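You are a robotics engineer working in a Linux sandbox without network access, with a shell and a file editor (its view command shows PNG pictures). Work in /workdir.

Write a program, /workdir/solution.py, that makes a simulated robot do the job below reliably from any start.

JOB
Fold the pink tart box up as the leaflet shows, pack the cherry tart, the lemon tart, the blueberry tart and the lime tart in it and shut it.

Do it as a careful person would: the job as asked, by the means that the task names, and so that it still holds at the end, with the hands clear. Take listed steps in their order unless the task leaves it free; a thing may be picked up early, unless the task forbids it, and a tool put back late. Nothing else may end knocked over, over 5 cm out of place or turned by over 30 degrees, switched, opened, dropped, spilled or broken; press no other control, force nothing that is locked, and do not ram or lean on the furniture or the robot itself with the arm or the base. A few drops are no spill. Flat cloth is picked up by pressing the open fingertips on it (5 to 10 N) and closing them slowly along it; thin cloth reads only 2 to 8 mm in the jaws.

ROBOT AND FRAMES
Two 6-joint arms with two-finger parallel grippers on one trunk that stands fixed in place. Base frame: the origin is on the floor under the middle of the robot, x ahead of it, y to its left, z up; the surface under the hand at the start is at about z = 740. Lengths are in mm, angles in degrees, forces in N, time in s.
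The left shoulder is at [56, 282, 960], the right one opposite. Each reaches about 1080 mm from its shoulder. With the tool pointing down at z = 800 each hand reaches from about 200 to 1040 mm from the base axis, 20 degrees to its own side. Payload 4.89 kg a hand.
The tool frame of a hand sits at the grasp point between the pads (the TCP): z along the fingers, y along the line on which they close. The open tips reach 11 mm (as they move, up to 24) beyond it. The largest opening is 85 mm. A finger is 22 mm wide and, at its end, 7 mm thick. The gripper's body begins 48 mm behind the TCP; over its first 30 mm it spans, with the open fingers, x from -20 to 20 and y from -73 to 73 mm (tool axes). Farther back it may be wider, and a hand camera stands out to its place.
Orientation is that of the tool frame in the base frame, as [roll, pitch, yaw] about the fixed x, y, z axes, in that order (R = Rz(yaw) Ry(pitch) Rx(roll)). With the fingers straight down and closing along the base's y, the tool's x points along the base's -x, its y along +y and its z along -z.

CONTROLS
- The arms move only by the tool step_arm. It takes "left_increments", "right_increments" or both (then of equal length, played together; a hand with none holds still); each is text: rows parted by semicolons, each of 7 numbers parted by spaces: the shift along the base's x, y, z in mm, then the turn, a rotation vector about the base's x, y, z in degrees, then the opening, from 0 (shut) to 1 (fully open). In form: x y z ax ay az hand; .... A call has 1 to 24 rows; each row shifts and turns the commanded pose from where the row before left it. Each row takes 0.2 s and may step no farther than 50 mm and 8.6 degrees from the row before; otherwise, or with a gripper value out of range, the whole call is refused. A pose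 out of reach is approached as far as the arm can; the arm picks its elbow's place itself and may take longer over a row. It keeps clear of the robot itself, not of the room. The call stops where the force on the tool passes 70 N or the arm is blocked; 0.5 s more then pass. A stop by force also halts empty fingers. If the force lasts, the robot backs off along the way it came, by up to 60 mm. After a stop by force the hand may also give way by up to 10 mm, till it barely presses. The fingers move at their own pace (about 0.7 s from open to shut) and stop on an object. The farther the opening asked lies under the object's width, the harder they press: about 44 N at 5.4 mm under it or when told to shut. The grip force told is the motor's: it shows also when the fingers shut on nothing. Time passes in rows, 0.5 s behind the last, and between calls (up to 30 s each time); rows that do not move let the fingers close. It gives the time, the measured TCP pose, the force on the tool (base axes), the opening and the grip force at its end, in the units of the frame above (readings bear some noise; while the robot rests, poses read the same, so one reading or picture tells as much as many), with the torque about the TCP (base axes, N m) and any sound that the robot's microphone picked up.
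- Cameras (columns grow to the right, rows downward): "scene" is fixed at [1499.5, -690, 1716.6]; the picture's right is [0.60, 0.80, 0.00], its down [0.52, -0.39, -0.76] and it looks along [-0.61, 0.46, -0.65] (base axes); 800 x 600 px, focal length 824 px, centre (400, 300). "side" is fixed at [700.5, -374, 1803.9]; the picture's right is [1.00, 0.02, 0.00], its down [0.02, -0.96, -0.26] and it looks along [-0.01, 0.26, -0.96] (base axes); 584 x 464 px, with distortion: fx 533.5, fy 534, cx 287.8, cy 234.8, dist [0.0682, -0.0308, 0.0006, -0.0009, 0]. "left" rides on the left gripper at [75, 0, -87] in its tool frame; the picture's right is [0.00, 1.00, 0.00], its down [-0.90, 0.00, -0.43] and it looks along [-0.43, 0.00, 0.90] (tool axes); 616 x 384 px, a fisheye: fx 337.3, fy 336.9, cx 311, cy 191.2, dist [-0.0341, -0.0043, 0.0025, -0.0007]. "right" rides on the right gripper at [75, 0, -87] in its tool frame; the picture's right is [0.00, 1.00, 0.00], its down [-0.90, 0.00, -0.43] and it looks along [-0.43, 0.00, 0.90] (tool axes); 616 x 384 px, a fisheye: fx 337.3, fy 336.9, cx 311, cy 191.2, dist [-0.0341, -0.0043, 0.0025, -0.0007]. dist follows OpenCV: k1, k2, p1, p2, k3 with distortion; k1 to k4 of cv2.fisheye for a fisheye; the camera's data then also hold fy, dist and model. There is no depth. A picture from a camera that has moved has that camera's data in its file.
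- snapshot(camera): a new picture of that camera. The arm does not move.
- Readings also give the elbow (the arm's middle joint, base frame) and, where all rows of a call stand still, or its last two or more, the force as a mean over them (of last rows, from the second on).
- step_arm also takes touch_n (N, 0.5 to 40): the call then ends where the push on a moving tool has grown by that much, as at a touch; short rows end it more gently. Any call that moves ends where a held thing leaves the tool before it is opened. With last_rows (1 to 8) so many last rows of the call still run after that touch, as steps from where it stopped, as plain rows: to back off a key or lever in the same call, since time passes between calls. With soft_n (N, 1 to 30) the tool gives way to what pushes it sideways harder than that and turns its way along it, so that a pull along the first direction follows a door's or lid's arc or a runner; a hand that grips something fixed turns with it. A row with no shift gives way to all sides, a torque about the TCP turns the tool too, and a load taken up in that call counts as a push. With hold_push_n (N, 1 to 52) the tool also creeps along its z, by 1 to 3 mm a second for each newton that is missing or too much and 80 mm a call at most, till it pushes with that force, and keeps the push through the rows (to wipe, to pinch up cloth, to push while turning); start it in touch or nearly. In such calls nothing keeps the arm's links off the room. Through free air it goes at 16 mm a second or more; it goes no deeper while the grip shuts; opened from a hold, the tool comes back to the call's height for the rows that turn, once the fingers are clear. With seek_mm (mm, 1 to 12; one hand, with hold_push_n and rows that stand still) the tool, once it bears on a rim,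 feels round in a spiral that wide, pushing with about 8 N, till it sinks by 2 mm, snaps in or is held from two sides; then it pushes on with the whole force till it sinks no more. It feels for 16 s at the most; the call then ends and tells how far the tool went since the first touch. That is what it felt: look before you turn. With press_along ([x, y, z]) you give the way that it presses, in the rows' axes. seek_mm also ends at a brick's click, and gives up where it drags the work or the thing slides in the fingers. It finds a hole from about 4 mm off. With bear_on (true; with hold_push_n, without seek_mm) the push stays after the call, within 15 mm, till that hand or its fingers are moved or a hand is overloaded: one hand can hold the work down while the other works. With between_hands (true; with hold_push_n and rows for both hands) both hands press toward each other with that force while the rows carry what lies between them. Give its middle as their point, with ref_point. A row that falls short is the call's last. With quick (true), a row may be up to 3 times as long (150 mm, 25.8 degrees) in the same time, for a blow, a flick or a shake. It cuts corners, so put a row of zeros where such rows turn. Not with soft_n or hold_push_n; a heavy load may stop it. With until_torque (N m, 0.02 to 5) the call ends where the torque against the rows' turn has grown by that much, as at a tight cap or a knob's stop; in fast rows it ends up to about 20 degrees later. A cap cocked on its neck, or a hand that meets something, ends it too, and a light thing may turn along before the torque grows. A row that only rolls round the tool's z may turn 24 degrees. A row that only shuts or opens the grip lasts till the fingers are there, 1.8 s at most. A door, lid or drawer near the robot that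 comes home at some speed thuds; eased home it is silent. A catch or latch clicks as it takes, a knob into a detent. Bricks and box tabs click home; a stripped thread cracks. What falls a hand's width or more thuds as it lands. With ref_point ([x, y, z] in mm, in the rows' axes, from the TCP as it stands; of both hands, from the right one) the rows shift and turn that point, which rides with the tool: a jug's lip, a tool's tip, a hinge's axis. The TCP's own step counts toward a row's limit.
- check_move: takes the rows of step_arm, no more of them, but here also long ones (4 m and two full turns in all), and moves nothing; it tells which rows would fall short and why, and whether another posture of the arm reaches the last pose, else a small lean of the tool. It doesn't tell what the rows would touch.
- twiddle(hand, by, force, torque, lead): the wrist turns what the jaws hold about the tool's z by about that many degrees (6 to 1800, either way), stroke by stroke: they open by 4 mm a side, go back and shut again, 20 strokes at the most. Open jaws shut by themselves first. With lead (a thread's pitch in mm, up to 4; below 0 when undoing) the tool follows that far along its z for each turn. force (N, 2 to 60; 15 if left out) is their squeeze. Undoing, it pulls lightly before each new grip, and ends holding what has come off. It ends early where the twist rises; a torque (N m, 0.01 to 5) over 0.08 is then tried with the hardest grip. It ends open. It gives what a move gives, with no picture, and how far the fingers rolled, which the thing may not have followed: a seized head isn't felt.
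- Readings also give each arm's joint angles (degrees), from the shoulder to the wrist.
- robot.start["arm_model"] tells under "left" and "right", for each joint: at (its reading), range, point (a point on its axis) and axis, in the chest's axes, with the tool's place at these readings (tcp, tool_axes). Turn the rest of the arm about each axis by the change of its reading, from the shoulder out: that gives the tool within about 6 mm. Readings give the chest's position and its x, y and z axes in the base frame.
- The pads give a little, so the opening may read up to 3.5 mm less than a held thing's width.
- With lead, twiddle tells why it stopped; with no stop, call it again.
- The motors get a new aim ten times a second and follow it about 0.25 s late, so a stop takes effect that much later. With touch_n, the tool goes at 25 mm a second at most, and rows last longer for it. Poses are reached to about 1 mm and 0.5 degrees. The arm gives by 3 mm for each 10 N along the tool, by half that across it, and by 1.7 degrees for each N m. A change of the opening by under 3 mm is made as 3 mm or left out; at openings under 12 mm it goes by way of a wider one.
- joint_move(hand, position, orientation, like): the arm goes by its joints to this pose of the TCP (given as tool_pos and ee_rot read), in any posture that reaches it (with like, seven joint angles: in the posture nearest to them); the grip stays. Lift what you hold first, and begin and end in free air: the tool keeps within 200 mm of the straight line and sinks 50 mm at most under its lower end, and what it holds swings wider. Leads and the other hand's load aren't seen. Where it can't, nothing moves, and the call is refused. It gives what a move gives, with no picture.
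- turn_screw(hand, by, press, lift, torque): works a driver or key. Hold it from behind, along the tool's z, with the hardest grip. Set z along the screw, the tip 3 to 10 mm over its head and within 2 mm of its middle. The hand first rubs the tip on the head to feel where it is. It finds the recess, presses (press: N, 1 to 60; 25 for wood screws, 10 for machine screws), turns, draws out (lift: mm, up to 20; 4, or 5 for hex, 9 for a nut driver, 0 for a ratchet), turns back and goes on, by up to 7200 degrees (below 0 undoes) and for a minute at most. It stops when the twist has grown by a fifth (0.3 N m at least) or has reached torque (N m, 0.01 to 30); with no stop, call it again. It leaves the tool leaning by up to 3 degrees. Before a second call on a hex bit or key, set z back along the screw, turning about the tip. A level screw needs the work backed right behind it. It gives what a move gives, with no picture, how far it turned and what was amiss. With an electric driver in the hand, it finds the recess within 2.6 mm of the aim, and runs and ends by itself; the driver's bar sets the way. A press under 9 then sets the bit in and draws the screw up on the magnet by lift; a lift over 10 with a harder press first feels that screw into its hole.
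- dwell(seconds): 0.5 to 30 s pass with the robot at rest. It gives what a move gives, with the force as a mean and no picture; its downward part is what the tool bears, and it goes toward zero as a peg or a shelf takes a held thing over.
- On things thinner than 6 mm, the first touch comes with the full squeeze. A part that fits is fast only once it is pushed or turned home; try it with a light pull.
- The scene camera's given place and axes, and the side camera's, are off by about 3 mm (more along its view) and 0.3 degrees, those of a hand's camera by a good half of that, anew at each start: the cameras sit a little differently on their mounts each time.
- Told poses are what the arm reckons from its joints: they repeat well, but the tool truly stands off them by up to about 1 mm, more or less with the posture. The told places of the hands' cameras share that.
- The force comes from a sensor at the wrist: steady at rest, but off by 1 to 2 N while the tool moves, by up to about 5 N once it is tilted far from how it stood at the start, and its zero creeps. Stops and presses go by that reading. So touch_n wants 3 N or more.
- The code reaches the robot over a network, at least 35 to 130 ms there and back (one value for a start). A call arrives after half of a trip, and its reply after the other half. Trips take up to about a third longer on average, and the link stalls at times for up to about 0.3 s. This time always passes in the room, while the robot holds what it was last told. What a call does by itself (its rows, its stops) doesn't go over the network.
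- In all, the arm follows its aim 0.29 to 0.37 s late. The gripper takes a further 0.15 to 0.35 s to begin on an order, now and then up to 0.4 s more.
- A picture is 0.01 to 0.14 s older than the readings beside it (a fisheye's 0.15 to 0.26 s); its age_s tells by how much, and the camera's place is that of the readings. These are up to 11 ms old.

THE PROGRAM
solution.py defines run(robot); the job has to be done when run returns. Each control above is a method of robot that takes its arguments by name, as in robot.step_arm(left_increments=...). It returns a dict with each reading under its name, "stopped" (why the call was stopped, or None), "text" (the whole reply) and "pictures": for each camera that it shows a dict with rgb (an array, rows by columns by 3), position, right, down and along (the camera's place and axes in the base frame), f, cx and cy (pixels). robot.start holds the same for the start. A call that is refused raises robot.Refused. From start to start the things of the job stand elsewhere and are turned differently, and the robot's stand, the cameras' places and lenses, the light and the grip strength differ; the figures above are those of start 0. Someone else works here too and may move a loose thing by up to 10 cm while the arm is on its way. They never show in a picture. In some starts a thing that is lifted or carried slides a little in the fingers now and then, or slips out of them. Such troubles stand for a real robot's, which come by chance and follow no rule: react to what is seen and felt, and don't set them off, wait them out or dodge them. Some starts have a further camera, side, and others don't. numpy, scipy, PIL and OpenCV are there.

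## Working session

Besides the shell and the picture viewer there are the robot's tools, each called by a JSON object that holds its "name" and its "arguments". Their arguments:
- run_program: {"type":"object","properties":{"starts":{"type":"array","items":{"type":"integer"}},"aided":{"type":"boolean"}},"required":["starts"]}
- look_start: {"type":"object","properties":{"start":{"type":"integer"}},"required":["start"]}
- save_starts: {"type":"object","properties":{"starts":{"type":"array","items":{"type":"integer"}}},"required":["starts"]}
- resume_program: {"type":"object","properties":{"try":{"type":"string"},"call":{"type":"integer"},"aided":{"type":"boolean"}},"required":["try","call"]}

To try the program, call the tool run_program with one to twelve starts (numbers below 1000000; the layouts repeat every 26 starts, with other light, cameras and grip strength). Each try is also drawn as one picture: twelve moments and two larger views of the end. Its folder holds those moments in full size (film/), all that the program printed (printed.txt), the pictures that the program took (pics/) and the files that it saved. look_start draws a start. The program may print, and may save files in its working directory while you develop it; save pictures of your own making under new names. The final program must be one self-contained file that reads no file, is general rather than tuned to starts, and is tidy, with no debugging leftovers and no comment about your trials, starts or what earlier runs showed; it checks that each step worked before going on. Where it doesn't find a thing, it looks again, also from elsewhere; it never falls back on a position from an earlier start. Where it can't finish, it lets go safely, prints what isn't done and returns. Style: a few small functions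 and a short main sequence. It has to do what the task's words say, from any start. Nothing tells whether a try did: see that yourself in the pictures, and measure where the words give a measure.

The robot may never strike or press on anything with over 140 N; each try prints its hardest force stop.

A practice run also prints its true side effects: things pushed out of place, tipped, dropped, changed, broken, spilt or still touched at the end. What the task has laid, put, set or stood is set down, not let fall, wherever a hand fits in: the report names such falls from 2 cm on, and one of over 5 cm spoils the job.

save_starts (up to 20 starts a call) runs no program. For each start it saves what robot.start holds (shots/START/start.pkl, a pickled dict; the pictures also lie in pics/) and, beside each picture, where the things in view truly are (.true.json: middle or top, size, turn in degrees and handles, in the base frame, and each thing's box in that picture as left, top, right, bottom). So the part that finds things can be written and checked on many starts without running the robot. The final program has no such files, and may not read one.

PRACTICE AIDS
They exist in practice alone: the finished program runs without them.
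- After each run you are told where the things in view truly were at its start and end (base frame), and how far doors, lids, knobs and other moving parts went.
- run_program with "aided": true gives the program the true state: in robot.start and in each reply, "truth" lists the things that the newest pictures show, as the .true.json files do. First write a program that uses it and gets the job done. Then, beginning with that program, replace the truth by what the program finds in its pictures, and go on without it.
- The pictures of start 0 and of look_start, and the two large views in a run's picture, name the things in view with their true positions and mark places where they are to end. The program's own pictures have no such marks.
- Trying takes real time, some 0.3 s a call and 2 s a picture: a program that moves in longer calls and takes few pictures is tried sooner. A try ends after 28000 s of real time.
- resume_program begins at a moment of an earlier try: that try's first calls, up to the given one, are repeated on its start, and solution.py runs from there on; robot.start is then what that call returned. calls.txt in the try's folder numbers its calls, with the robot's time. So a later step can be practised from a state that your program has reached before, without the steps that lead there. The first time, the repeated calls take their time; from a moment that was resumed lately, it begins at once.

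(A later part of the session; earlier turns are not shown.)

```bash
cd /workdir && ./L 40
```

```text
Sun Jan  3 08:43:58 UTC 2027
/workdir/runs/054_start26
== 0 survey from 0 t=18
== 1 stage_tarts from 13 t=78
== 2 fold_side -1 from 44 t=132 rbe=-6 rfe=-6 rs=74
== 3 haul from 67 t=156
== 4 true_up from 79 t=174
leaflet (665.7 190.4 -4.41) 0.13 (665 276 873) -2
leaflet (657.5 -35.88 -10.16) 0.14 (671 60 875) -11
leaflet (657 -34.63 -10.59) 0.13 (671 60 875) -11
leaflet (668.7 190.4 -1.16) 0.13 (664 282 873) -1
163 carry r[590.0 126.7 9.1] w50/1.3 F[2 0 -1] the right forearm leant on something, up to 4 N
== 5 stage_tarts from 87 t=350 rs=58
== 7 fold_side 1 from 165 t=410 lbe=-5 lfe=-5 ls=74
== 8 fold_ears 1 from 190 t=468 lbe=76 lfe=74
== 9 fold_ears -1 from 215 t=525 rs=69
264 travel l[570.5 -177.8 100.1] w0/29.9 F[1 1 1] left hand out of reach, approached as far as the arm can: row 7 (row 7: the arm would meet the other arm; short by 31.0 mm and 3.0 degrees)
!! 264 fold_front: the left arm is out of reach
265 rise r[487.9 -43.2 62.2] w0/30.7 F[-2 -1 4] right hand out of reach, approached as far as the arm can: row 1 (row 1: the arm would meet the other arm; short by 20.0 mm and 0.0 degrees)
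266 rise r[487.9 -43.2 62.2] w0/30.5 F[-2 -1 5] right hand out of reach, approached as far as the arm can: row 1 (row 1: the arm would meet the other arm; short by 20.0 mm and 0.0 degrees)
!! 266 fold_front: the right arm is out of reach
267 rise r[487.9 -43.2 62.2] w0/30.6 F[-2 -1 5] right hand out of reach, approached as far as the arm can: row 1 (row 1: the arm would meet the other arm; short by 20.0 mm and 0.0 degrees)
268 rise r[487.9 -43.2 62.2] w0/29.7 F[-2 -1 5] right hand out of reach, approached as far as the arm can: row 1 (row 1: the arm would meet the other arm; short by 20.0 mm and 0.0 degrees)
!! 268 fold_front: the right arm is out of reach
269 rise r[487.9 -43.2 62.2] w0/30.0 F[-2 -1 5] right hand out of reach, approached as far as the arm can: row 1 (row 1: the arm would meet the other arm; short by 20.0 mm and 0.0 degrees)
270 rise r[487.9 -43.2 62.2] w0/29.8 F[-2 -1 4] right hand out of reach, approached as far as the arm can: row 1 (row 1: the arm would meet the other arm; short by 20.0 mm and 0.0 degrees)
!! 270 fold_front: the right arm is out of reach
271 rise r[487.9 -43.2 62.2] w0/30.4 F[-2 -1 5] right hand out of reach, approached as far as the arm can: row 1 (row 1: the arm would meet the other arm; short by 20.0 mm and 0.0 degrees)
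== 10 fold_front from 239 t=593 fw=91 iw=9 lfe=93 ls=86 rfe=-7 rs=59 wt=57
== 11 park 1 from 271 t=607 fw=53 iw=3 lfe=76 ls=74 wt=31
!! 275 Not done: fold_front, fold_wing, fold_wing, fold_flap, raise_back, pack, pack, pack, pack, shut
calls 275
/workdir/runs/054_start35
== 0 survey from 0 t=30
34 carry r[321.1 86.6 2.7] w51/2.1 F[0 1 2] stopped in row 10 (right hand): the held thing left the tool; the commanded pose is now the measured one
== 1 stage_tarts from 21 t=88
== 2 fold_side -1 from 52 t=143 lbe=-6 lfe=-6 ls=74
== 3 haul from 75 t=219
== 4 true_up from 106 t=237
== 5 stage_tarts from 114 t=309
!! 162 fold_side: the fingers slid off the right side
!! 182 fold_side: the fingers slid off the right side
!! 203 fold_side: the fingers slid off the right side
!! 223 fold_side: the card's edge was not felt
== 6 fold_side -1 from 147 t=486
== 7 park 1 from 225 t=499
!! 229 Not done: fold_side, fold_side, fold_ears, fold_ears, fold_front, fold_wing, fold_wing, fold_flap, raise_back, pack, pack, pack, pack, shut
calls 229
/workdir/runs/054_start66
== 0 survey from 0 t=30
34 carry r[553.1 -92.0 19.1] w51/0.4 F[0 -0 -1] stopped in row 7 (right hand): the held thing left the tool; the commanded pose is now the measured one
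== 1 stage_tarts from 21 t=90
== 2 fold_side -1 from 53 t=148 rbe=-6 rfe=-6 rs=74
== 3 haul from 76 t=176
== 4 true_up from 89 t=194
110 carry r[864.1 -320.0 6.1] w51/1.2 F[1 -1 1] stopped in row 10 (right hand): the held thing left the tool; the commanded pose is now the measured one
== 5 stage_tarts from 97 t=224
== 7 fold_side 1 from 112 t=281 lbe=-5 lfe=-5 ls=74
== 8 fold_ears 1 from 136 t=339 lbe=76 lfe=77
== 9 fold_ears -1 from 160 t=398 rbe=77 rfe=75
203 raise_front r[-75.2 -0.2 70.8] w0/19.3 F[-2 0 2] | 2 1 1  fw=86 iw=8 lbe=76 lfe=96 ls=71 rbe=77 rfe=97 rs=71 wt=45 right hand out of reach, approached as far as the arm can: row 18 (row 18: the arm would me
!! 203 fold_front: the right arm is out of reach
!! 223 fold_front: the card's edge was not felt
!! 243 fold_front: the card's edge was not felt
!! 263 fold_front: the card's edge was not felt
== 10 fold_front from 184 t=588 fw=45 iw=3 ls=71 rs=71 wt=27
== 11 park 1 from 265 t=602
!! 269 Not done: fold_front, fold_wing, fold_wing, fold_flap, raise_back, pack, pack, pack, pack, shut
calls 269
```

```bash
cd /workdir && wc -l src/*.py && cat src/a_*.py src/c_*.py
```

```text
  138 src/a_geometry.py
   89 src/b_vision.py
  118 src/c_arms.py
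  141 src/d_plan.py
  125 src/e_rig.py
  102 src/f_find.py
  104 src/g_tarts.py
  263 src/h_fold.py
   39 src/i_main.py
 1119 total
"""Fold the pink tart box, pack the four tarts in it and shut it.

A thing's pose is (x, y, heading). Its own frame has u along the heading, v to the left and z up
from the table. The box's frame lies in the middle of its floor, with u toward the lid.
"""
import contextlib
import itertools

import cv2
import numpy as np
from scipy.spatial import KDTree
from scipy.spatial.transform import Rotation

TABLE_Z = 740.0
LEFT, RIGHT = 1, -1
HAND = {LEFT: "left", RIGHT: "right"}
WORLD = np.zeros(3)


class Failed(Exception):
    """A step could not be done."""


class Slipped(Failed):
    """A move ended because the jaws seemed to lose what they held."""


# ---------------------------------------------------------------- geometry

def vec(*values):
    return np.array(values, float)


def sin(degrees):
    return np.sin(np.radians(degrees))


def cos(degrees):
    return np.cos(np.radians(degrees))


def norm(vectors):
    return np.linalg.norm(vectors, axis=-1)


def wrap(degrees):
    return (degrees + 180) % 360 - 180


def grid(*axes):
    return np.array(list(itertools.product(*axes)), float)


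def to_world(pose, points):
    """Points of a thing's frame in the world's. Poses and points broadcast."""
    (x, y, heading), (u, v, z) = (np.moveaxis(np.asarray(a, float), -1, 0) for a in (pose, points))
    c, s = cos(heading), sin(heading)
    return np.stack(np.broadcast_arrays(x + c * u - s * v, y + s * u + c * v, z), -1)


def to_local(pose, points):
    return to_world(pose * vec(0, 0, -1), points - pose * vec(1, 1, 0))


def outline(corners, z=0.0, spacing=14):
    """Points along a convex polygon's edges, and the same points moved 1 mm outward."""
    corners, rows = np.array(corners, float), []
    for a, b in zip(corners, np.roll(corners, -1, 0)):
        count = max(1, round(norm(b - a) / spacing))
        out = vec(b[1] - a[1], a[0] - b[0]) / norm(b - a)
        out *= np.sign(out @ (a - corners.mean(0)))
        rows += [[[*p, z], [*p + out, z]] for p in a + np.outer(np.arange(count) + 0.5, b - a) / count]
    return np.array(rows)


def ring(radius, centre=(0, 0), count=12):
    angles = np.arange(count) * 360 / count
    return np.c_[cos(angles), sin(angles)] * radius + centre


# ---------------------------------------------------------------- the things

CARD, WALL, LID = 3.0, 50.8, 162.5
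SIDE_V, EAR_U, FRONT_U, BACK_U, WING_V = 81.3, 83.3, -86.8, 87.0, 76.7
FLAP_U = BACK_U + WALL + LID


def strip(u0, half0, u1, half1):
    return [(u0, -half0), (u1, -half1), (u1, half1), (u0, half0)]


# name: (parent, a point of the crease, the way from the crease to the free edge, corners)
PANELS = {
    "front": (None, (FRONT_U, 0), (-1, 0), strip(FRONT_U, 83, -140, 83)),
    "inner wall": ("front", (-140, 0), (-1, 0), strip(-140, 78, -194, 78)),
    "back": (None, (BACK_U, 0), (1, 0), strip(BACK_U, 83, BACK_U + WALL, 83)),
    "lid": ("back", (BACK_U + WALL, 0), (1, 0), strip(BACK_U + WALL, 78, FLAP_U, 78)),
    "flap": ("lid", (FLAP_U, 0), (1, 0), strip(FLAP_U, 72, 345, 61)),
}
for _side, _name in HAND.items():
    PANELS[f"{_name} side"] = (None, (0, _side * SIDE_V), (0, _side), vec(1, _side) * [
        (-EAR_U, SIDE_V), (EAR_U, SIDE_V), (EAR_U, 133), (-EAR_U, 133)])
    PANELS[f"{_name} wing"] = ("lid", (215, _side * WING_V), (0, _side), vec(1, _side) * [
        (144, 78), (155, 98), (190, 121), (279, 121), (295, 78)])
    for _end, _where in ((-1, "front"), (1, "back")):
        PANELS[f"{_name} {_where} ear"] = (f"{_name} side", (_end * EAR_U, 0), (_end, 0), vec(_end, _side) * [
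            (EAR_U, 85), (142, 85), (142, 122), (122, 132), (EAR_U, 132)])


def panel_edges(name, folds):
    """A panel's outline in the box's frame, with the creases bent by the angles in folds."""
    edges = outline(PANELS[name][3], CARD).reshape(-1, 3)
    while name:
        parent, (u, v), (du, dv), _ = PANELS[name]
        crease = vec(u, v, CARD / 2)
        edges = crease + Rotation.from_rotvec(vec(dv, -du, 0) * folds.get(name, 0), degrees=True).apply(edges - crease)
        name = parent
    return edges.reshape(-1, 2, 3)


def box_edges(folds):
    return np.concatenate([panel_edges(name, folds) for name in PANELS])


# The leaflet's frame lies in the middle of its foot. The board leans toward +v.
BOARD_HALF, BOARD_LENGTH, BOARD_UP = 210, 305, vec(0, 0.495, 0.869)
LEAFLET_BASE = (-BOARD_HALF, 0), (BOARD_HALF, 200)
DRAWINGS = [ring(29, (u, up), 8) for u in (-150, -50, 50, 151) for up in (140, 225)] + [
    [(69, 12), (133, 12), (133, 82), (69, 82)], [(-146, 45), (-94, 14), (-54, 52), (-105, 87)]]
LEAFLET_EDGES = np.concatenate([outline(d) for d in DRAWINGS])[..., :2] @ [(1, 0, 0), BOARD_UP]

# The table's frame lies in its near right corner.
TABLE_EDGES = np.array([e for e in outline([(0, 0), (900, 0), (900, 500), (0, 500)], spacing=25) if min(e[0, :2]) == 0])

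TART_RADIUS = 27.5
TART_RINGS = np.array([[(*p, z) for p in ring(r, count=16)] for r, z in ((7, 18), (13, 18), (18, 18), (25, 18), (30, 18), (43, 9))])
CRUST = (0.87, 0.72, 0.5)  # colours are relative to the table's
FILLINGS = {"cherry": (0.82, 0.55, 0.45), "lemon": (1.03, 0.98, 0.55), "blueberry": (0.7, 0.6, 0.65), "lime": (0.8, 1.05, 0.55)}


# ---------------------------------------------------------------- the arms' reach

DOWN = Rotation.from_euler("y", 180, degrees=True)
FINGERTIP = vec(0, 0, 24)  # from the TCP
WRIST = vec(0, 0, -266)  # from the fingertip
TRUNK_EDGE = vec(185, 0, 88)  # of the room that the robot keeps clear round its trunk
NEAR, FAR = 885, 1070  # how far from its shoulder a hand gets at a tart, upright and tilted
LOW, HIGH = 100, 340  # heights that clear the box's walls, and the leaflet


def aim(u, v, z, yaw=0, lean=(0, 0), opening=0):
    """A hand's pose: the place of the shut fingertips, the way its top leans in degrees, and its
    yaw, which is 0 with the camera toward -u."""
    return vec(u, v, z, *lean, yaw, opening)


def beside(side, u, v, z, out=0, forward=0, opening=0):
    """An aim with the camera turned to the hand's own side, so that both hands fit side by side."""
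    return aim(u, v, z, -90 * side, (forward, side * out), opening)


def parked(side):
    return aim(410, 520 * side, HIGH + 20, opening=85)


def placed(frame, aims):
    """Aims of a thing's frame in the world's."""
    aims, spin = np.asarray(aims), frame * vec(0, 0, 1)
    tips = to_world(frame, aims[..., :3])
    return np.concatenate([tips, to_world(spin, aims[..., 3:6]) + spin, aims[..., 6:] + 0 * tips[..., :1]], -1)


def orientation(aims):
    lean = Rotation.from_rotvec(np.cross([0, 0, 1], aims[..., 3:6]), degrees=True)
    return lean * Rotation.from_rotvec(aims[..., 3:6] * vec(0, 0, 1), degrees=True) * DOWN


def shoulder(side):
    return vec(60, 420 * side, 220)


def distance(side, points):
    return norm((points - shoulder(side))[..., :2])


def bearing(vectors):
    return np.degrees(np.arctan2(vectors[..., 1], vectors[..., 0]))


def swing(side, aims):
    """The bearing of the plane in which the arm bends."""
    span = (aims[:, :3] + orientation(aims).apply(WRIST) - shoulder(side))[:, :2]
    return bearing(span) + side * np.degrees(np.arcsin(134 / norm(span).clip(135)))


def unwound(side, aims):
    """The aims, with whole turns added to their yaws so that these lie in the wrist's range."""
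    aims = np.array(aims)
    aims[:, 5] -= 360 * np.round((aims[:, 5] - swing(side, aims)) / 360)
    return aims


def arm_shape(side, aims):
    """For each aim: balls that cover the arm (centres, radii), and what it has to spare
    before it is stretched out, folded up, at the end of its wrist's turn or at the trunk."""
    turn, tips, jaw, plane, up = orientation(aims), aims[:, :3], aims[:, 6] / 2, swing(side, aims), vec(0, 0, 1)
    wrist = tips + turn.apply(WRIST)
    ahead = np.c_[cos(plane), sin(plane), 0 * plane]
    out = side * np.cross(up, ahead)
    link = side * np.cross(turn.apply(up), out)
    link /= norm(link)[:, None]
    cuff = wrist - 100 * link + 127 * out
    stretch = norm(cuff - shoulder(side))
    bend = np.arccos(((stretch ** 2 + 425 ** 2 - 392 ** 2) / (850 * stretch)).clip(-1, 1))
    rise = np.arcsin((cuff - shoulder(side))[:, 2] / stretch) + bend
    elbow = shoulder(side) + 425 * (np.cos(rise)[:, None] * ahead + np.sin(rise)[:, None] * up)
    tool = lambda x, y, z: tips + turn.apply(np.stack(np.broadcast_arrays(x, y, z), -1))
    limbs = [(shoulder(side) - 138 * out, elbow - 138 * out, 68), (elbow, cuff, 40),
             (cuff + 20 * out, wrist - 100 * link, 40), (wrist, tool(0, 0, -120), 42),
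             (tool(0, -40 - jaw / 4, -94), tool(0, 40 + jaw / 4, -94), 23), (tool(0, 0, -120), tool(75, 0, -120), 28),
             (tool(0, -jaw, -12), tool(0, jaw, -12), 14)]
    centres = np.concatenate([np.linspace(a, b, 5, axis=1) for a, b, _ in limbs], 1)
    trunk = (centres[:, 10:20] - TRUNK_EDGE)[..., ::2].max(2).min(1) - 42
    spare = [2 * (816 - stretch), stretch - 170, 5 * (175 - abs(wrap(aims[:, 5] - plane))), trunk]
    return centres, np.repeat([radius for *_, radius in limbs], 5), spare


def board_gap(leaflet, points):
    """The distance to the leaflet's board and the space under it."""
    local = to_local(leaflet, points)
    local[..., 2] = np.maximum(local[..., 2], (local[..., 1] / BOARD_UP[1]).clip(0, BOARD_LENGTH) * BOARD_UP[2])
    up = (local @ BOARD_UP).clip(0, BOARD_LENGTH)[..., None] * BOARD_UP
    return norm(local - up - local.clip(-BOARD_HALF, BOARD_HALF) * vec(1, 0, 0))


def arm_room(side, aims, leaflet, obstacles=()):
    """For each aim, the mm to spare before the arm runs out of reach or meets the leaflet or an obstacle."""
    centres, radii, spare = arm_shape(side, aims.reshape(-1, 7))
    gaps = board_gap(leaflet, centres)
    if len(obstacles):
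        gaps = np.minimum(gaps, KDTree(obstacles).query(centres, distance_upper_bound=120)[0] - 2)
    return np.min([*spare, (gaps - radii).min(1)], 0).reshape(aims.shape[:-1])


def arms_apart(left_aims, right_aims):
    (left, radii, _), (right, _, _) = arm_shape(LEFT, left_aims), arm_shape(RIGHT, right_aims)
    return (norm(left[:, :, None] - right[:, None]) - radii - radii[:, None]).min((1, 2))


def above(side, pose, height):
    """The aim raised to a height, and drawn in as far as the arm's reach asks."""
    if height <= pose[2]:
        return pose
    inward = aim(*(shoulder(side) - pose[:3])[:2], 0)
    poses = pose + aim(0, 0, height - pose[2]) + np.outer(np.arange(0, 0.4, 0.004), inward)
    return poses[np.argmax(arm_shape(side, poses)[2][0] > 10)]
```

```bash
cd /workdir && cat src/d_*.py src/e_*.py
```

```text
# ---------------------------------------------------------------- planning

MIDDLE = vec(75, 0, 0)  # of the flat blank
CRAMPED_AIMS = np.array([
    (beside(LEFT, 0, 151, 0), beside(RIGHT, 0, -151, 0)),
    (beside(LEFT, 215, 142, 0), beside(RIGHT, -125, -110, 26, 5)),
    (beside(LEFT, 215, 54, 0), beside(RIGHT, 215, -142, 0)),
    (beside(LEFT, 60, 5, 0, 15, 10), beside(RIGHT, -183, 0, 8, 0, -30)),
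    (beside(LEFT, 60, -125, 40, 25, 7), aim(-214, 0, 0)),
    (beside(LEFT, 60, -125, LOW, 25, 7), aim(-214, 0, 0)),
    (beside(LEFT, 190, 20, 0, 10), aim(363, -10, 0, 180)),
    (aim(-100, 0, 35, 0, (-30, 10)), aim(343, 0, 20)),
    (aim(-100, 0, 60, 0, (-8, 0)), beside(RIGHT, 48, 0, 68, 10))])


def outside(pose, points, low, high):
    """How far the points lie outside a rectangle in a thing's frame."""
    local = to_local(pose, points)[..., :2]
    return norm(local - local.clip(low, high))


def best(choices, margins, enough, cost, what):
    """The choice with the widest margins; among those that have enough, the cheapest."""
    margin = np.min(margins, 0)
    index = np.where(margin < 0, -np.inf, np.minimum(margin, enough) - cost).argmax()
    if margin[index] < 0:
        raise Failed(f"no room {what}")
    return choices[index]


def plan_work_pose(table, leaflet):
    """Where both arms get at all of the blank."""
    offsets = grid(range(150, 440, 15), range(90, 280, 15), range(-20, 31, 4))
    poses = to_world(table, offsets) + table * vec(0, 0, 1)
    borne = to_local(table, to_world(poses[:, None], [(-130, -90, 0), (-130, 90, 0), (280, -70, 0)]))
    poses = poses[borne[..., :2].min((1, 2)) > 0]
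    margins = []
    for left, right in CRAMPED_AIMS:
        left, right = placed(poses, left), placed(poses, right)
        margins += [arm_room(LEFT, left, leaflet), arm_room(RIGHT, right, leaflet), arms_apart(left, right)]
    return best(poses, margins, 40, -np.minimum(margins, 80).mean(0), "to fold the box")


def slide(start, goal, count=12):
    """The blank's poses as it slides from start to goal, turning about its middle."""
    goal = vec(*goal[:2], start[2] + wrap(goal[2] - start[2]))
    middles = np.linspace(*(to_world(p, MIDDLE) + p * vec(0, 0, 1) for p in (start, goal)), count)
    return to_world(middles, -MIDDLE) + middles * vec(0, 0, 1)


def plan_hauls(table, box, work):
    """The blank's stops on its way to the work pose. A half turn is made at the table's edge."""
    if abs(wrap(box[2] - work[2])) < 80:
        return [work]
    pivot = to_world(table, [to_local(table, work)[0] + MIDDLE[0], 90, table[2]])
    stops = [pivot + vec(0, 0, turn) for turn in (170, 85)]
    return [to_world(stop, vec(0, 0, stop[2]) - MIDDLE) for stop in stops] + [work]


def plan_hold(rig, side, pose):
    """A holding hand's pose, leant as far as it takes to clear the leaflet and the other arm."""
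    leans = grid(*[[0]] * 3, range(-30, 16, 5), range(-25, 26, 5), [0], [0])
    aims = placed(rig.frame, pose + leans)
    margins = [arm_room(side, aims + aim(0, 0, z), rig.leaflet) for z in (-10, 30)]
    for v in (58, 151):
        other = placed(rig.frame, [beside(-side, pose[0], -side * v, 20)])
        margins.append(arms_apart(*(aims, other)[::side]) + 10)
    return best(pose + leans, margins, 20, abs(leans).sum(1) / 4, "to hold the box")


def off_the_way(sweep, spots):
    """The room that tarts at these spots leave to the blank on its way, and to the hands at its end."""
    return np.minimum(outside(sweep[:, None], spots, (-180, -125), (330, 125)).min(0) - 44,
                      outside(sweep[-1], spots, (-225, -165), (375, 165)) - 29)


def tart_aims(spots, yaws, tilts):
    """Open jaws round tarts. The hand tilts toward its camera, so both pads stay level."""
    x, y, z = np.transpose(spots)
    z = z + 2 + 9 * sin(abs(tilts))
    return np.stack(np.broadcast_arrays(x, y, z, -tilts * cos(yaws), -tilts * sin(yaws), yaws, 72), -1)


def plan_grip(side, tart, leaflet, obstacles):
    """The yaw (against the arm's bearing) and the least tilt with which a hand gets at a tart."""
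    grips = grid(range(-180, 181, 5), (0, 15, 25, 35, -45, -52, -58))
    aims = tart_aims(tart, grips[:, 0] + bearing(tart - shoulder(side)), grips[:, 1])
    return best(grips, [arm_room(side, aims, leaflet, obstacles) - 6], 25, abs(grips) @ (0.01, 0.4), "to grip the tart")


def gripping(side, spots, grip):
    return tart_aims(spots, grip[0] + bearing(spots - shoulder(side)), grip[1])


def plan_spot(rig, name, grip, sweep):
    """Where the right hand sets a tart down: out of the way, or failing that, where it can take it anew."""
    spots = to_world(rig.table, grid(range(50, 800, 10), range(50, 560, 10), [0]))
    spots = spots[distance(RIGHT, spots) < NEAR - 20]
    aims, in_the_way = gripping(RIGHT, spots, grip), off_the_way(sweep, spots) < 12
    if max(distance(RIGHT, rig.other_tarts(name))) > FAR:  # the leaflet will have to make way
        in_the_way |= outside(rig.leaflet, spots, (-BOARD_HALF, -350), (BOARD_HALF, 0)) < 50
    spots[in_the_way, 2] = CARD
    margins = [norm(spots - tart) - 70 for tart in rig.other_tarts(name)] + [
        outside(rig.leaflet, spots, *LEAFLET_BASE) - 50, arms_apart(parked(LEFT)[None], aims + aim(0, 0, 250)) - 10,
        arm_room(RIGHT, aims, rig.leaflet, rig.obstacles(name)) - 6,
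        arm_room(RIGHT, gripping(RIGHT, spots, (0, 0)), rig.leaflet) - 6]
    cost = norm(spots - to_world(sweep[-1], [-100, 200, 0])) / 25 + 100 * in_the_way
    return best(spots, margins, 15, cost, "to put the tart aside")


def plan_handover(rig, name):
    """Where the right arm can take a tart over from the left, and where the leaflet is out of the left's way."""
    tart, obstacles = rig.tarts[name], rig.obstacles(name)
    spots = tart + grid(range(-200, 1, 10), range(-200, 41, 10), [0])
    margins = [arm_room(RIGHT, gripping(RIGHT, spots, (-170, -52)), rig.leaflet, obstacles) - 10,
               outside(rig.leaflet, spots, *LEAFLET_BASE) - 35, norm(spots[:, None] - obstacles).min(1) - 45]
    spot = best(spots, margins, 20, abs(spots - tart) @ (0.02, 0.1, 0), "to hand the tart over")
    stands = poses_around(to_world(rig.leaflet, [0, -180, rig.leaflet[2]]), 160, 180, 25, 20)
    centres, radii, _ = arm_shape(LEFT, gripping(LEFT, np.array([tart, spot]), (165, -52)))
    ways = np.linspace(rig.leaflet, stands, 8)[1:, :, None]
    margins = [(board_gap(stands[:, None, None], centres) - radii).min((1, 2)) - 8,
               outside(ways, np.vstack([rig.obstacles(), spot + TART_RINGS[4]]), *LEAFLET_BASE).min((0, 2)) - 5,
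               to_local(rig.table, stands)[:, 1] - 30]
    return spot, best(stands, margins, 25, norm(stands - rig.leaflet) / 50, "to move the leaflet")


def plan_route(rig, side, name, start, goal):
    """Aims that carry a tart by way of one corner: over the table, round the leaflet, and as low as may be."""
    (start, goal), obstacles = unwound(side, [start, goal]), rig.obstacles(name)
    corners = (start + goal) / 2 + grid(*[range(-300, 301, 50)] * 2, *[[0]] * 5)
    corners = corners[(outside(rig.table, corners[:, :3], (30, 30), (900, 600)) == 0)
                      & (arms_apart(*(corners, parked(-side)[None])[::side]) > 30)]
    routes = np.concatenate([np.linspace(a, b, 15, axis=1) for a, b in ((start, corners), (corners, goal))], 1)
    near = norm(routes[..., None, :2] - obstacles[:, :2]) < 45 + 0.5 * obstacles[:, 2].clip(0, 50)
    routes[..., 2] += (near * obstacles[:, 2]).max(2, initial=8) + 9
    margins = [arm_room(side, routes, rig.leaflet, obstacles)[:, 2:-2].min(1),
               board_gap(rig.leaflet, routes[..., :3]).min(1) - TART_RADIUS]
    cost = (norm(np.diff(routes[..., :3], axis=1)) * routes[:, 1:, 2]).sum(1) / 2000
    return best(routes, margins, 15, cost, "to carry the tart")


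# ---------------------------------------------------------------- the robot

class Rig:
    """The robot, and what it knows of the things on the table."""

    def __init__(self, robot):
        self.robot, self.reading = robot, robot.start
        self.aims = {side: parked(side) for side in HAND}
        self.holder = None  # the hand that bears on the box
        self.camera_shift = np.zeros(3)  # of the right hand's camera, in the tool's axes
        self.table = self.leaflet = self.box = self.stops = None
        self.tarts, self.folds, self.clicks = {}, {}, 0
        for side in HAND:
            self.take_measured_aim(side)

    @property
    def frame(self):
        """The box's frame, turned about while the lid points at the robot."""
        return self.box + vec(0, 0, 180) * (abs(wrap(self.box[2] - self.table[2])) > 110)

    def other_tarts(self, name):
        return [tart for other, tart in self.tarts.items() if other != name]

    def obstacles(self, name=None):
        """Points on the raised card and on all tarts but the named one."""
        card = to_world(self.box, box_edges(self.folds)[:, 0])
        return np.concatenate([card[card[:, 2] > 10]] + [tart + TART_RINGS[4, ::2] for tart in self.other_tarts(name)])

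    def read(self, side, what):
        return np.array(self.reading[f"{HAND[side]}_{what}"], float)

    def turn(self, side):
        return Rotation.from_euler("xyz", self.read(side, "ee_rot"), degrees=True)

    def tip(self, side):
        return self.read(side, "tool_pos") + self.turn(side).apply(FINGERTIP) - vec(0, 0, TABLE_Z)

    def force(self, side):
        """The force on a hand, in the box's axes."""
        return to_local(self.frame * vec(0, 0, 1), self.read(side, "contact_force"))

    def take_measured_aim(self, side):
        top = self.turn(side).apply([0, 0, -1])
        lean = np.degrees(top[:2] / np.sinc(np.arccos(min(top[2], 1)) / np.pi))
        pose = aim(*self.tip(side), 0, lean, self.aims[side][6])
        pose[5] = -(orientation(pose).inv() * self.turn(side)).as_rotvec(degrees=True)[2]
        self.aims[side] = unwound(side, [pose])[0]

    def move(self, side, aims, step=35, **options):
        """Take one hand through aims in the world's frame. Tells whether a touch ended the move."""
        path = [self.aims[side]]
        for goal in unwound(side, aims):
            change = goal - path[-1]
            count = int(np.ceil(max(1, norm(change[:3]) / step, norm(change[3:6]) / 7)))
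            path += [np.append(pose[:6], goal[6]) for pose in np.linspace(path[-1], goal, count + 1)[1:]]
        path = np.array(path)
        turns = orientation(path)
        rows = np.c_[np.diff(path[:, :3] - turns.apply(FINGERTIP), axis=0),
                     (turns[1:] * turns[:-1].inv()).as_rotvec(degrees=True), path[1:, 6] / 85]
        for first in range(0, len(rows), 24):
            hands = {side: rows[first:first + 24]}
            if not options and self.holder != -side:  # without rows the other hand would give up its push
                hands[-side] = 0 * hands[side] + aim(0, 0, 0, opening=self.aims[-side][6] / 85)
            self.reading = self.robot.step_arm(**options, **{
                f"{HAND[hand]}_increments": ";".join(" ".join(f"{value:.4f}" for value in row) for row in batch)
                for hand, batch in hands.items()})
            self.aims[side] = path[first + len(hands[side])]
            self.clicks += str(self.reading.get("heard")).count("click")
            why = self.reading["stopped"]
            if why or "out of reach" in self.reading["text"]:
                for hand in hands:
                    self.take_measured_aim(hand)
                if why and "touch_n" in options:
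                    return True
                kind = Slipped if "left the tool" in str(why) else Failed
                raise kind(f"the {HAND[side]} arm {why or 'is out of reach'}")
        return False

    def work(self, side, aims, step=35, **options):
        """The same, for aims in the box's frame."""
        return self.move(side, placed(self.frame, aims), step, **options)

    def set_jaws(self, side, opening):
        self.move(side, [np.append(self.aims[side][:6], opening)] * 3)

    def rise(self, side, height=LOW):
        """Lift a hand. A press leaves its aim deeper than it was told, so the aim is then read anew."""
        pose = self.aims[side]
        if self.holder == side:
            self.holder = None
            self.move(side, [pose + aim(0, 0, z) for z in [6, 12, 20] + [height + 16 - pose[2]] * 4])
            self.take_measured_aim(side)
        elif pose[2] < height - 10:
            self.move(side, [above(side, pose, pose[2] + 20), above(side, pose, height)])

    def travel(self, side, goal, height=LOW):
        """Go up, across and down to an aim in the world's frame."""
        self.rise(side, height)
        ends = lambda z: unwound(side, [above(side, pose, z) for pose in (self.aims[side], goal)])
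        height = max(height, self.aims[side][2], goal[2])
        if self.leaflet is not None and arm_room(side, np.linspace(*ends(height), 15), self.leaflet).min() < 10:
            height = max(height, HIGH)
        up, across = ends(height)
        self.move(side, [up, across, across, above(side, goal, min(height, goal[2] + 15)), goal], 40)

    def approach(self, side, goal, height=LOW):
        """The same, for an aim in the box's frame."""
        self.travel(side, placed(self.frame, goal), height)

    def park(self, *sides):
        for side in sides:
            if norm(self.aims[side] - parked(side)) > 1:
                self.travel(side, parked(side))

    def wait(self, seconds=0.5):
        self.reading = self.robot.dwell(seconds=seconds)

    def look(self, *cameras):
        self.wait()
        pictures = {camera: dict(self.robot.snapshot(camera=camera)["pictures"][camera]) for camera in cameras}
        if "right" in pictures:
            pictures["right"]["position"] = self.turn(RIGHT).apply(self.camera_shift) + pictures["right"]["position"]
        return [View(picture) for picture in pictures.values()]
```

```bash
cd /workdir && cat src/h_*.py src/i_*.py
```

```text
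# ---------------------------------------------------------------- folding

FINGER = 11  # half a finger's width


def bear_on(rig, side, pose, force=45):
    rig.approach(side, pose)
    rig.holder = side
    rig.work(side, [pose - aim(creep, 0, 0) for creep in (0, 0, 0, 1, 2, 3, 3, 3, 3)],
             hold_push_n=force, bear_on=True, press_along=[0, 0, -1])


def spread(side, u, v=40):
    """Wide open fingertips just over the card."""
    return beside(side, u, v * side, -1, 10, opening=85)


def hold(rig, side, pose):
    """Find the box and hold it down with one hand, while the other stands by."""
    locate_box(rig)
    pose = plan_hold(rig, side, pose)
    standby = above(-side, placed(rig.frame, beside(-side, pose[0], -140 * side, 0)), 140)
    for hand in (RIGHT, LEFT):
        if hand == side:
            bear_on(rig, hand, pose)
        else:
            rig.travel(hand, standby)
    seen = fit_box(rig, rig.look(HAND[-side]))
    P('hold', pose.round(), 'seen', to_local(rig.box, seen)[:2].round(1), (seen - rig.box)[2].round(1))
    if norm(seen - rig.box) > 12:
        raise Failed("the box has moved")


def feel_edge(rig, side, at, length):
    """Set shut fingers on the table by a panel's free edge, and correct the box's place by feeling that edge.
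    at(r, z) is the aim with the fingers' side r from the crease. Gives the table's height."""
    out = (at(1, 0) - at(0, 0))[:3]
    rig.approach(side, at(length + 10, 7))
    idle = rig.force(side)
    floor = rig.tip(side)[2] + 0.2 if rig.work(side, [at(length + 10, -8)], 1.5, touch_n=3) else 0.3
    if floor > 2.3:
        raise Failed("the fingers came down on the card")
    for _ in range(4):
        rig.work(side, [at(length + 3, floor + 0.3)] + [at(length - 4, floor)] * 3, 4)
        gap = (to_local(rig.frame, rig.tip(side)) - at(length - 0.5, 0)[:3]) @ out
        rig.box = to_world(rig.frame, gap * out + vec(0, 0, rig.box[2]))
        P('edge', round(gap, 1), 'floor', round(floor, 1))
        if (rig.force(side) - idle) @ out > 3:
            return floor
    raise Failed("the card's edge was not felt")


def pry(rig, side, at, radius, floor, angle):
    """Press on a panel's edge and draw it up by friction."""
    angles = [0, 0, *np.linspace(0, angle, 2 + angle // 5), angle, angle]
    rig.work(side, [at(radius * cos(a), floor + radius * sin(a)) for a in angles], 8)


def crease(rig, side, name, angle, yaw):
    """Bend a flat panel to an angle. It springs back to about half of that."""
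    _, hinge, out, corners = PANELS[name]
    length = ((corners - vec(*hinge)) @ out).max()
    at = lambda r, z: aim(*hinge + vec(*out) * (r + FINGER), z, yaw)
    floor = feel_edge(rig, side, at, length)
    pry(rig, side, at, length - 7.5, floor, 42)
    z = max(floor, -0.5) + CARD / 2
    rig.work(side, [at(length + gap, z + up) for gap, up in ((9, 26), (9, 7), (9, 0), (5, 0), (2, 0))], 8)
    idle = rig.force(side)
    rig.work(side, [at((length - 1) * cos(a) + 1.5 * sin(a), z + (length - 1) * (sin(a) - sin(14)))
                    for a in np.linspace(14, 90, 12)])
    if (rig.force(side) - idle)[:2] @ out < 1:
        raise Failed(f"the fingers slid off the {name}")
    r = 0.77 * length
    over = [at(r * cos(a) + 1.5 * sin(a), z + r * sin(a) - 1.5 * cos(a)) for a in np.arange(angle, 90, -11)]
    rig.work(side, over[::-1] + over[:1] * 2)
    rig.work(side, [pose + aim(0, 0, 1.5) for pose in over[::2]] + [at(30, r), at(38, 60), at(38, LOW)], 12)


def fold_side(rig, side):
    name = f"{HAND[side if rig.frame[2] == rig.box[2] else -side]} side"
    if name not in rig.folds:
        hold(rig, -side, spread(-side, 0))
        crease(rig, side, f"{HAND[side]} side", 152, -90 * side)
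        confirm(rig, {name: 74})


def haul(rig):
    """Take the blank by its raised side and slide it to where it is folded."""
    wall = LEFT if "left side" in rig.folds else RIGHT
    locate_box(rig)
    while rig.stops:
        paths = placed(slide(rig.box, rig.stops[0]), [[aim(0, wall * SIDE_V, 22, yaw)] for yaw in (0, 180)])
        path = best(paths, [arm_room(RIGHT, paths, rig.leaflet).min(1)], 100, 0, "to slide the blank")
        rig.travel(RIGHT, path[0] + aim(*to_world(rig.box * vec(0, 0, 1), [0, 6 * wall, 0]), opening=45))
        rig.set_jaws(RIGHT, 0)
        rig.wait()
        if rig.read(RIGHT, "gripper_width") < 1:
            raise Failed("the side wall is not in the jaws")
        rig.move(RIGHT, path, 12)
        rig.set_jaws(RIGHT, 45)
        expected, rig.box = rig.box, rig.stops[0]
        locate_box(rig)
        if norm((rig.box - rig.stops[0]) * vec(1, 1, 3)) > 15:
            raise Failed("the blank has slid astray")
        rig.stops.pop(0)


def bend_ear(rig, side, end, first, last, wall):
    """Sweep the front (end -1) or back ear of a side wall inward, from one angle to another."""
    up, inward, lengthwise = vec(0, side * cos(wall), sin(wall)), vec(0, -side * sin(wall), cos(wall)), vec(end, 0, 0)

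    def at(angle, height=26):
        along, behind = cos(angle) * lengthwise + sin(angle) * inward, sin(angle) * lengthwise - cos(angle) * inward
        finger = CARD / 2 + FINGER * abs(cos(angle)) + 7 * abs(sin(angle))
        return beside(side, *vec(end * EAR_U, side * SIDE_V, CARD / 2) + height * up + 38 * along + finger * behind, 5)

    rig.approach(side, at(first))
    rig.work(side, [at(a) for a in np.linspace(first, last, 18)])
    rig.work(side, [at(a) for a in np.linspace(last, 60, 6)] + [at(60, LOW)])


def nudge_side(rig, hand, side, u):
    """Push a side wall upright from outside."""
    out, inner = (0, 92) if hand == side else (25, 98)
    at = lambda v, z=40: beside(hand, u, v * side, z, out, 7)
    rig.approach(hand, at(125))
    rig.work(hand, [at(inner)] * 4 + [at(inner + 18)], 8)
    rig.rise(hand)


def fold_ears(rig, side):
    hold(rig, -side, spread(-side, 0))
    for end in (1, -1):
        bend_ear(rig, side, end, -35, 158, 85)
    nudge_side(rig, side, side, 0)
    confirm(rig, {f"{HAND[side]} {end} ear": 76 for end in ("front", "back")})


def raise_front(rig):
    """Pry the inner wall's edge up, get under it and push the front wall upright."""
    length = 55.5
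    at = lambda r, z: aim(FRONT_U - WALL - r - FINGER, 0, z)
    floor = feel_edge(rig, RIGHT, at, length)
    for bite, angle in ((5, 10), (3.5, 78)):
        pry(rig, RIGHT, at, length - bite, floor, angle)
        rig.work(RIGHT, [at(length * cos(a) + 6, floor + length * sin(a)) for a in np.linspace(angle, 0, 4)[:-1]]
                 + [at(length + 7, floor + z) for z in (3, 0.3)], 8)
    idle = rig.force(RIGHT)
    way = lambda angle: vec(-cos(angle), 0, sin(angle))
    under = lambda point, lean: beside(RIGHT, *point + 5.5 * way(-lean), 0, -lean)
    card = lambda wall, bend, r: vec(FRONT_U, 0, CARD / 2) + WALL * way(wall) + r * way(wall + bend) + 2 * way(wall + bend - 90)
    rig.work(RIGHT, [at(length + 10, 8), under(vec(-200, 0, 20), 0), under(vec(-178, 0, 10), 30)], 12)
    rig.work(RIGHT, [under(card(0, bend, 55) - 27 * way(60), 30) for bend in (40, 50, 60)], 6)
    rig.work(RIGHT, [under(card(wall, 60, 28), 30 - wall / 3) for wall in np.linspace(10, 91, 9)], 8)
    rig.work(RIGHT, [beside(RIGHT, -68, 0, 61, 0, -8)] * 3, 4)
    if (rig.force(RIGHT) - idle)[2] < 2.5:
        raise Failed("the front wall is not under the fingers")


def lock_front(rig):
    """Roll the inner wall over the ears, push its foot to the slots and press its tabs home."""
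    roll = [(-66, 57, 0), (-63, 52, 0), (-61, 47, 0), (-60, 42, 0), (-59, 36, 3), (-59, 31, 6), (-60, 27, 9),
            (-60, 22, 12), (-58, 15, 15), (-56, 8, 18), (-74, 8, 18)]
    rig.clicks = 0
    rig.work(RIGHT, [beside(RIGHT, u, 0, z, lean / 2, lean) for u, z, lean in roll for _ in range(2)], 4)
    for u in range(-77, -96, -3):
        if rig.force(RIGHT)[0] < 33:
            rig.work(RIGHT, [beside(RIGHT, u, 0, 8, 9, 18)] * 2)
    rig.work(RIGHT, [beside(RIGHT, -52, 0, 18, 6, 12), beside(RIGHT, -55, 0, 75), beside(RIGHT, -83, 0, 70)], 15)
    rig.work(RIGHT, [beside(RIGHT, -83, 0, 40)] * 3, 3)
    rig.rise(RIGHT)
    if rig.clicks < 2:
        raise Failed("the tabs did not click")


def fold_front(rig):
    backing = beside(LEFT, 60, 5, 12, 15, 10)
    hold(rig, LEFT, backing)
    raise_front(rig)
    for side in (LEFT, RIGHT):  # lets the ears spring back against the front wall
        nudge_side(rig, LEFT, side, 60)
    bear_on(rig, LEFT, backing, 50)
    lock_front(rig)
    rig.folds.update({f"{hand} {part}": 90 for hand in HAND.values() for part in ("side", "front ear")})
    confirm(rig, {"front": 90, "inner wall": 180})


def fold_wing(rig, side):
    """Crease a wing, and the back ear once more, hard enough that both stay square."""
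    hold(rig, -side, spread(-side, 210))
    crease(rig, side, f"{HAND[side]} wing", 188, -90 * side)
    bend_ear(rig, side, 1, 50, 176, 89)
    rig.folds[f"{HAND[side]} back ear"] = 90
    confirm(rig, {f"{HAND[side]} wing": 92})


def fold_flap(rig):
    """Crease the flap only lightly: its spring holds the lid shut."""
    hold(rig, LEFT, spread(LEFT, 190, 25))
    crease(rig, RIGHT, "flap", 97, 180)
    rig.approach(RIGHT, beside(RIGHT, 250, -140, LOW))
    confirm(rig, {"flap": 50})


def on_lid(back, lid, along, off, v=0):
    """The point that lies along the lid from its crease and off its inner face, for these two angles."""
    slope = back + lid
    return vec(BACK_U + WALL * cos(back) + along * cos(slope) - off * sin(slope), v,
               CARD / 2 + WALL * sin(back) + along * sin(slope) + off * cos(slope))


def raise_back(rig):
    """Crease the back wall by lifting the lid by a wing."""
    at = lambda angle, off=16, opening=0: aim(*on_lid(angle, 0, 85, off, -76), 0, (25 - angle, 0), opening)
    hold(rig, LEFT, beside(LEFT, -20, 25, 12, 10))
    rig.approach(RIGHT, at(0, opening=30))
    rig.work(RIGHT, [at(0)] * 6 + [at(a) for a in range(5, 91, 5)])
    rig.work(RIGHT, [at(a) for a in range(90, 49, -8)] + [at(50, opening=30)] * 5 + [at(50, 80, 30)])
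    confirm(rig, {"back": 28})


def pack(rig, name, u, v):
    locate_box(rig)
    grip = hover_over(rig, RIGHT, name)
    place = to_world(rig.box, [u, v, CARD])
    goals = tart_aims(place, rig.box[2] + bearing(vec(u, v)) + vec(0, 180), grip[1]) - aim(0, 0, 0, opening=10)
    carry(rig, RIGHT, name, grip, goals[abs(wrap(goals[:, 5] - swing(RIGHT, goals))).argmin()])
    del rig.tarts[name]


def shut(rig):
    """Sweep the lid over with the right hand, while the left backs the box and then tucks the flap in."""
    locate_box(rig)
    behind = lambda angle, gap=0: aim(*on_lid(angle, 0, LID, 0) + vec(FINGER + 1.5 + gap, 0, -26))
    before = lambda u, z, lean: aim(u - FINGER * cos(lean), 0, z, 0, (-lean, max(lean - 20, 0)))
    standby = aim(-110, 110, LOW)

    def on_top(angle, along, up=0):
        k = np.clip((angle - 35) / 30, 0, 1)
        return aim(*on_lid(90, angle, along, -CARD / 2) + vec(8 - 5 * k, 0, up - 2 * k), 90 * k, (0, -10 * k))

    rig.approach(RIGHT, behind(12, 35), 190)
    rig.work(RIGHT, [behind(12, 10)])
    rig.approach(LEFT, standby)
    rig.work(LEFT, [before(-100, 80, 30), before(-100, 35, 30), before(-95, 35, 30), before(-91, 35, 30)], 20)
    rig.work(RIGHT, [behind(a) for a in range(14, 90, 5)])
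    rig.work(RIGHT, [on_top(a, np.interp(a, (30, 45, 65), (136, 100, 45))) for a in range(4, 70, 5)])
    rig.work(LEFT, [before(-125, 40, 30), before(-125, 60, 8)])
    rig.work(LEFT, [before(-73, 60, 8)] * 3, 4)
    rig.work(RIGHT, [on_top(76, 45)] * 3, 2)
    rig.work(LEFT, [before(-73, 57, 25)] * 2, 2)
    rig.work(RIGHT, [on_top(88, 45)] * 3, 2)
    rig.work(LEFT, [before(-110, 64, 25), standby], 20)
    rig.work(RIGHT, [on_top(88, 45, 25), on_top(88, 140, 20)])
    rig.work(RIGHT, [on_top(90, 140, -10)], 3, touch_n=5)
    rig.folds.update(back=90, lid=90, flap=90)
    views, rim = locate_box(rig), outline(strip(FRONT_U - 1.5, 60, BACK_U + 1.5, 60), WALL + CARD)
    seen = [contrast(views, "pink", rim[rim[:, 0, 0] * end > 87], rig.box[None], 3)[0] for end in (-1, 1)]
    P('shut', seen)
    if min(seen) < 0.2:
        raise Failed("the lid stands out beyond the walls")


# ---------------------------------------------------------------- the job

PLACES = {"cherry": (-31, -33), "lemon": (35, -33), "blueberry": (35, 33), "lime": (-31, 33)}
STEPS = [(survey,), (stage_tarts,), (fold_side, RIGHT), (haul,), (true_up,), (stage_tarts,),
         (fold_side, RIGHT), (fold_side, LEFT), (fold_ears, LEFT), (fold_ears, RIGHT), (fold_front,),
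         (fold_wing, RIGHT), (fold_wing, LEFT), (fold_flap,), (raise_back,),
         *[(pack, name, *place) for name, place in PLACES.items()], (shut,)]


def let_go(rig):
    for side in HAND:
        opening = rig.aims[side][6]
        if side != rig.holder and rig.read(side, "gripper_width") > 1 and opening < 60:
            rig.set_jaws(side, max(opening + 14, 40))
        rig.rise(side)


def attempt(rig, step, *arguments):
    """Do a step, beginning it anew when it fails. Tells whether it is done."""
    for _ in range(4):
        try:
            step(rig, *arguments)
            return True
        except (Failed, rig.robot.Refused) as why:
            print(f"{step.__name__}: {why}")
            with contextlib.suppress(Failed, rig.robot.Refused):
                let_go(rig)
    return False


def run(robot):
    rig, steps = Rig(robot), list(STEPS)
    while steps and attempt(rig, *steps[0]):
        steps.pop(0)
    attempt(rig, Rig.park, LEFT, RIGHT)
    if steps:
        print("Not done:", ", ".join(step.__name__ for step, *_ in steps))
```

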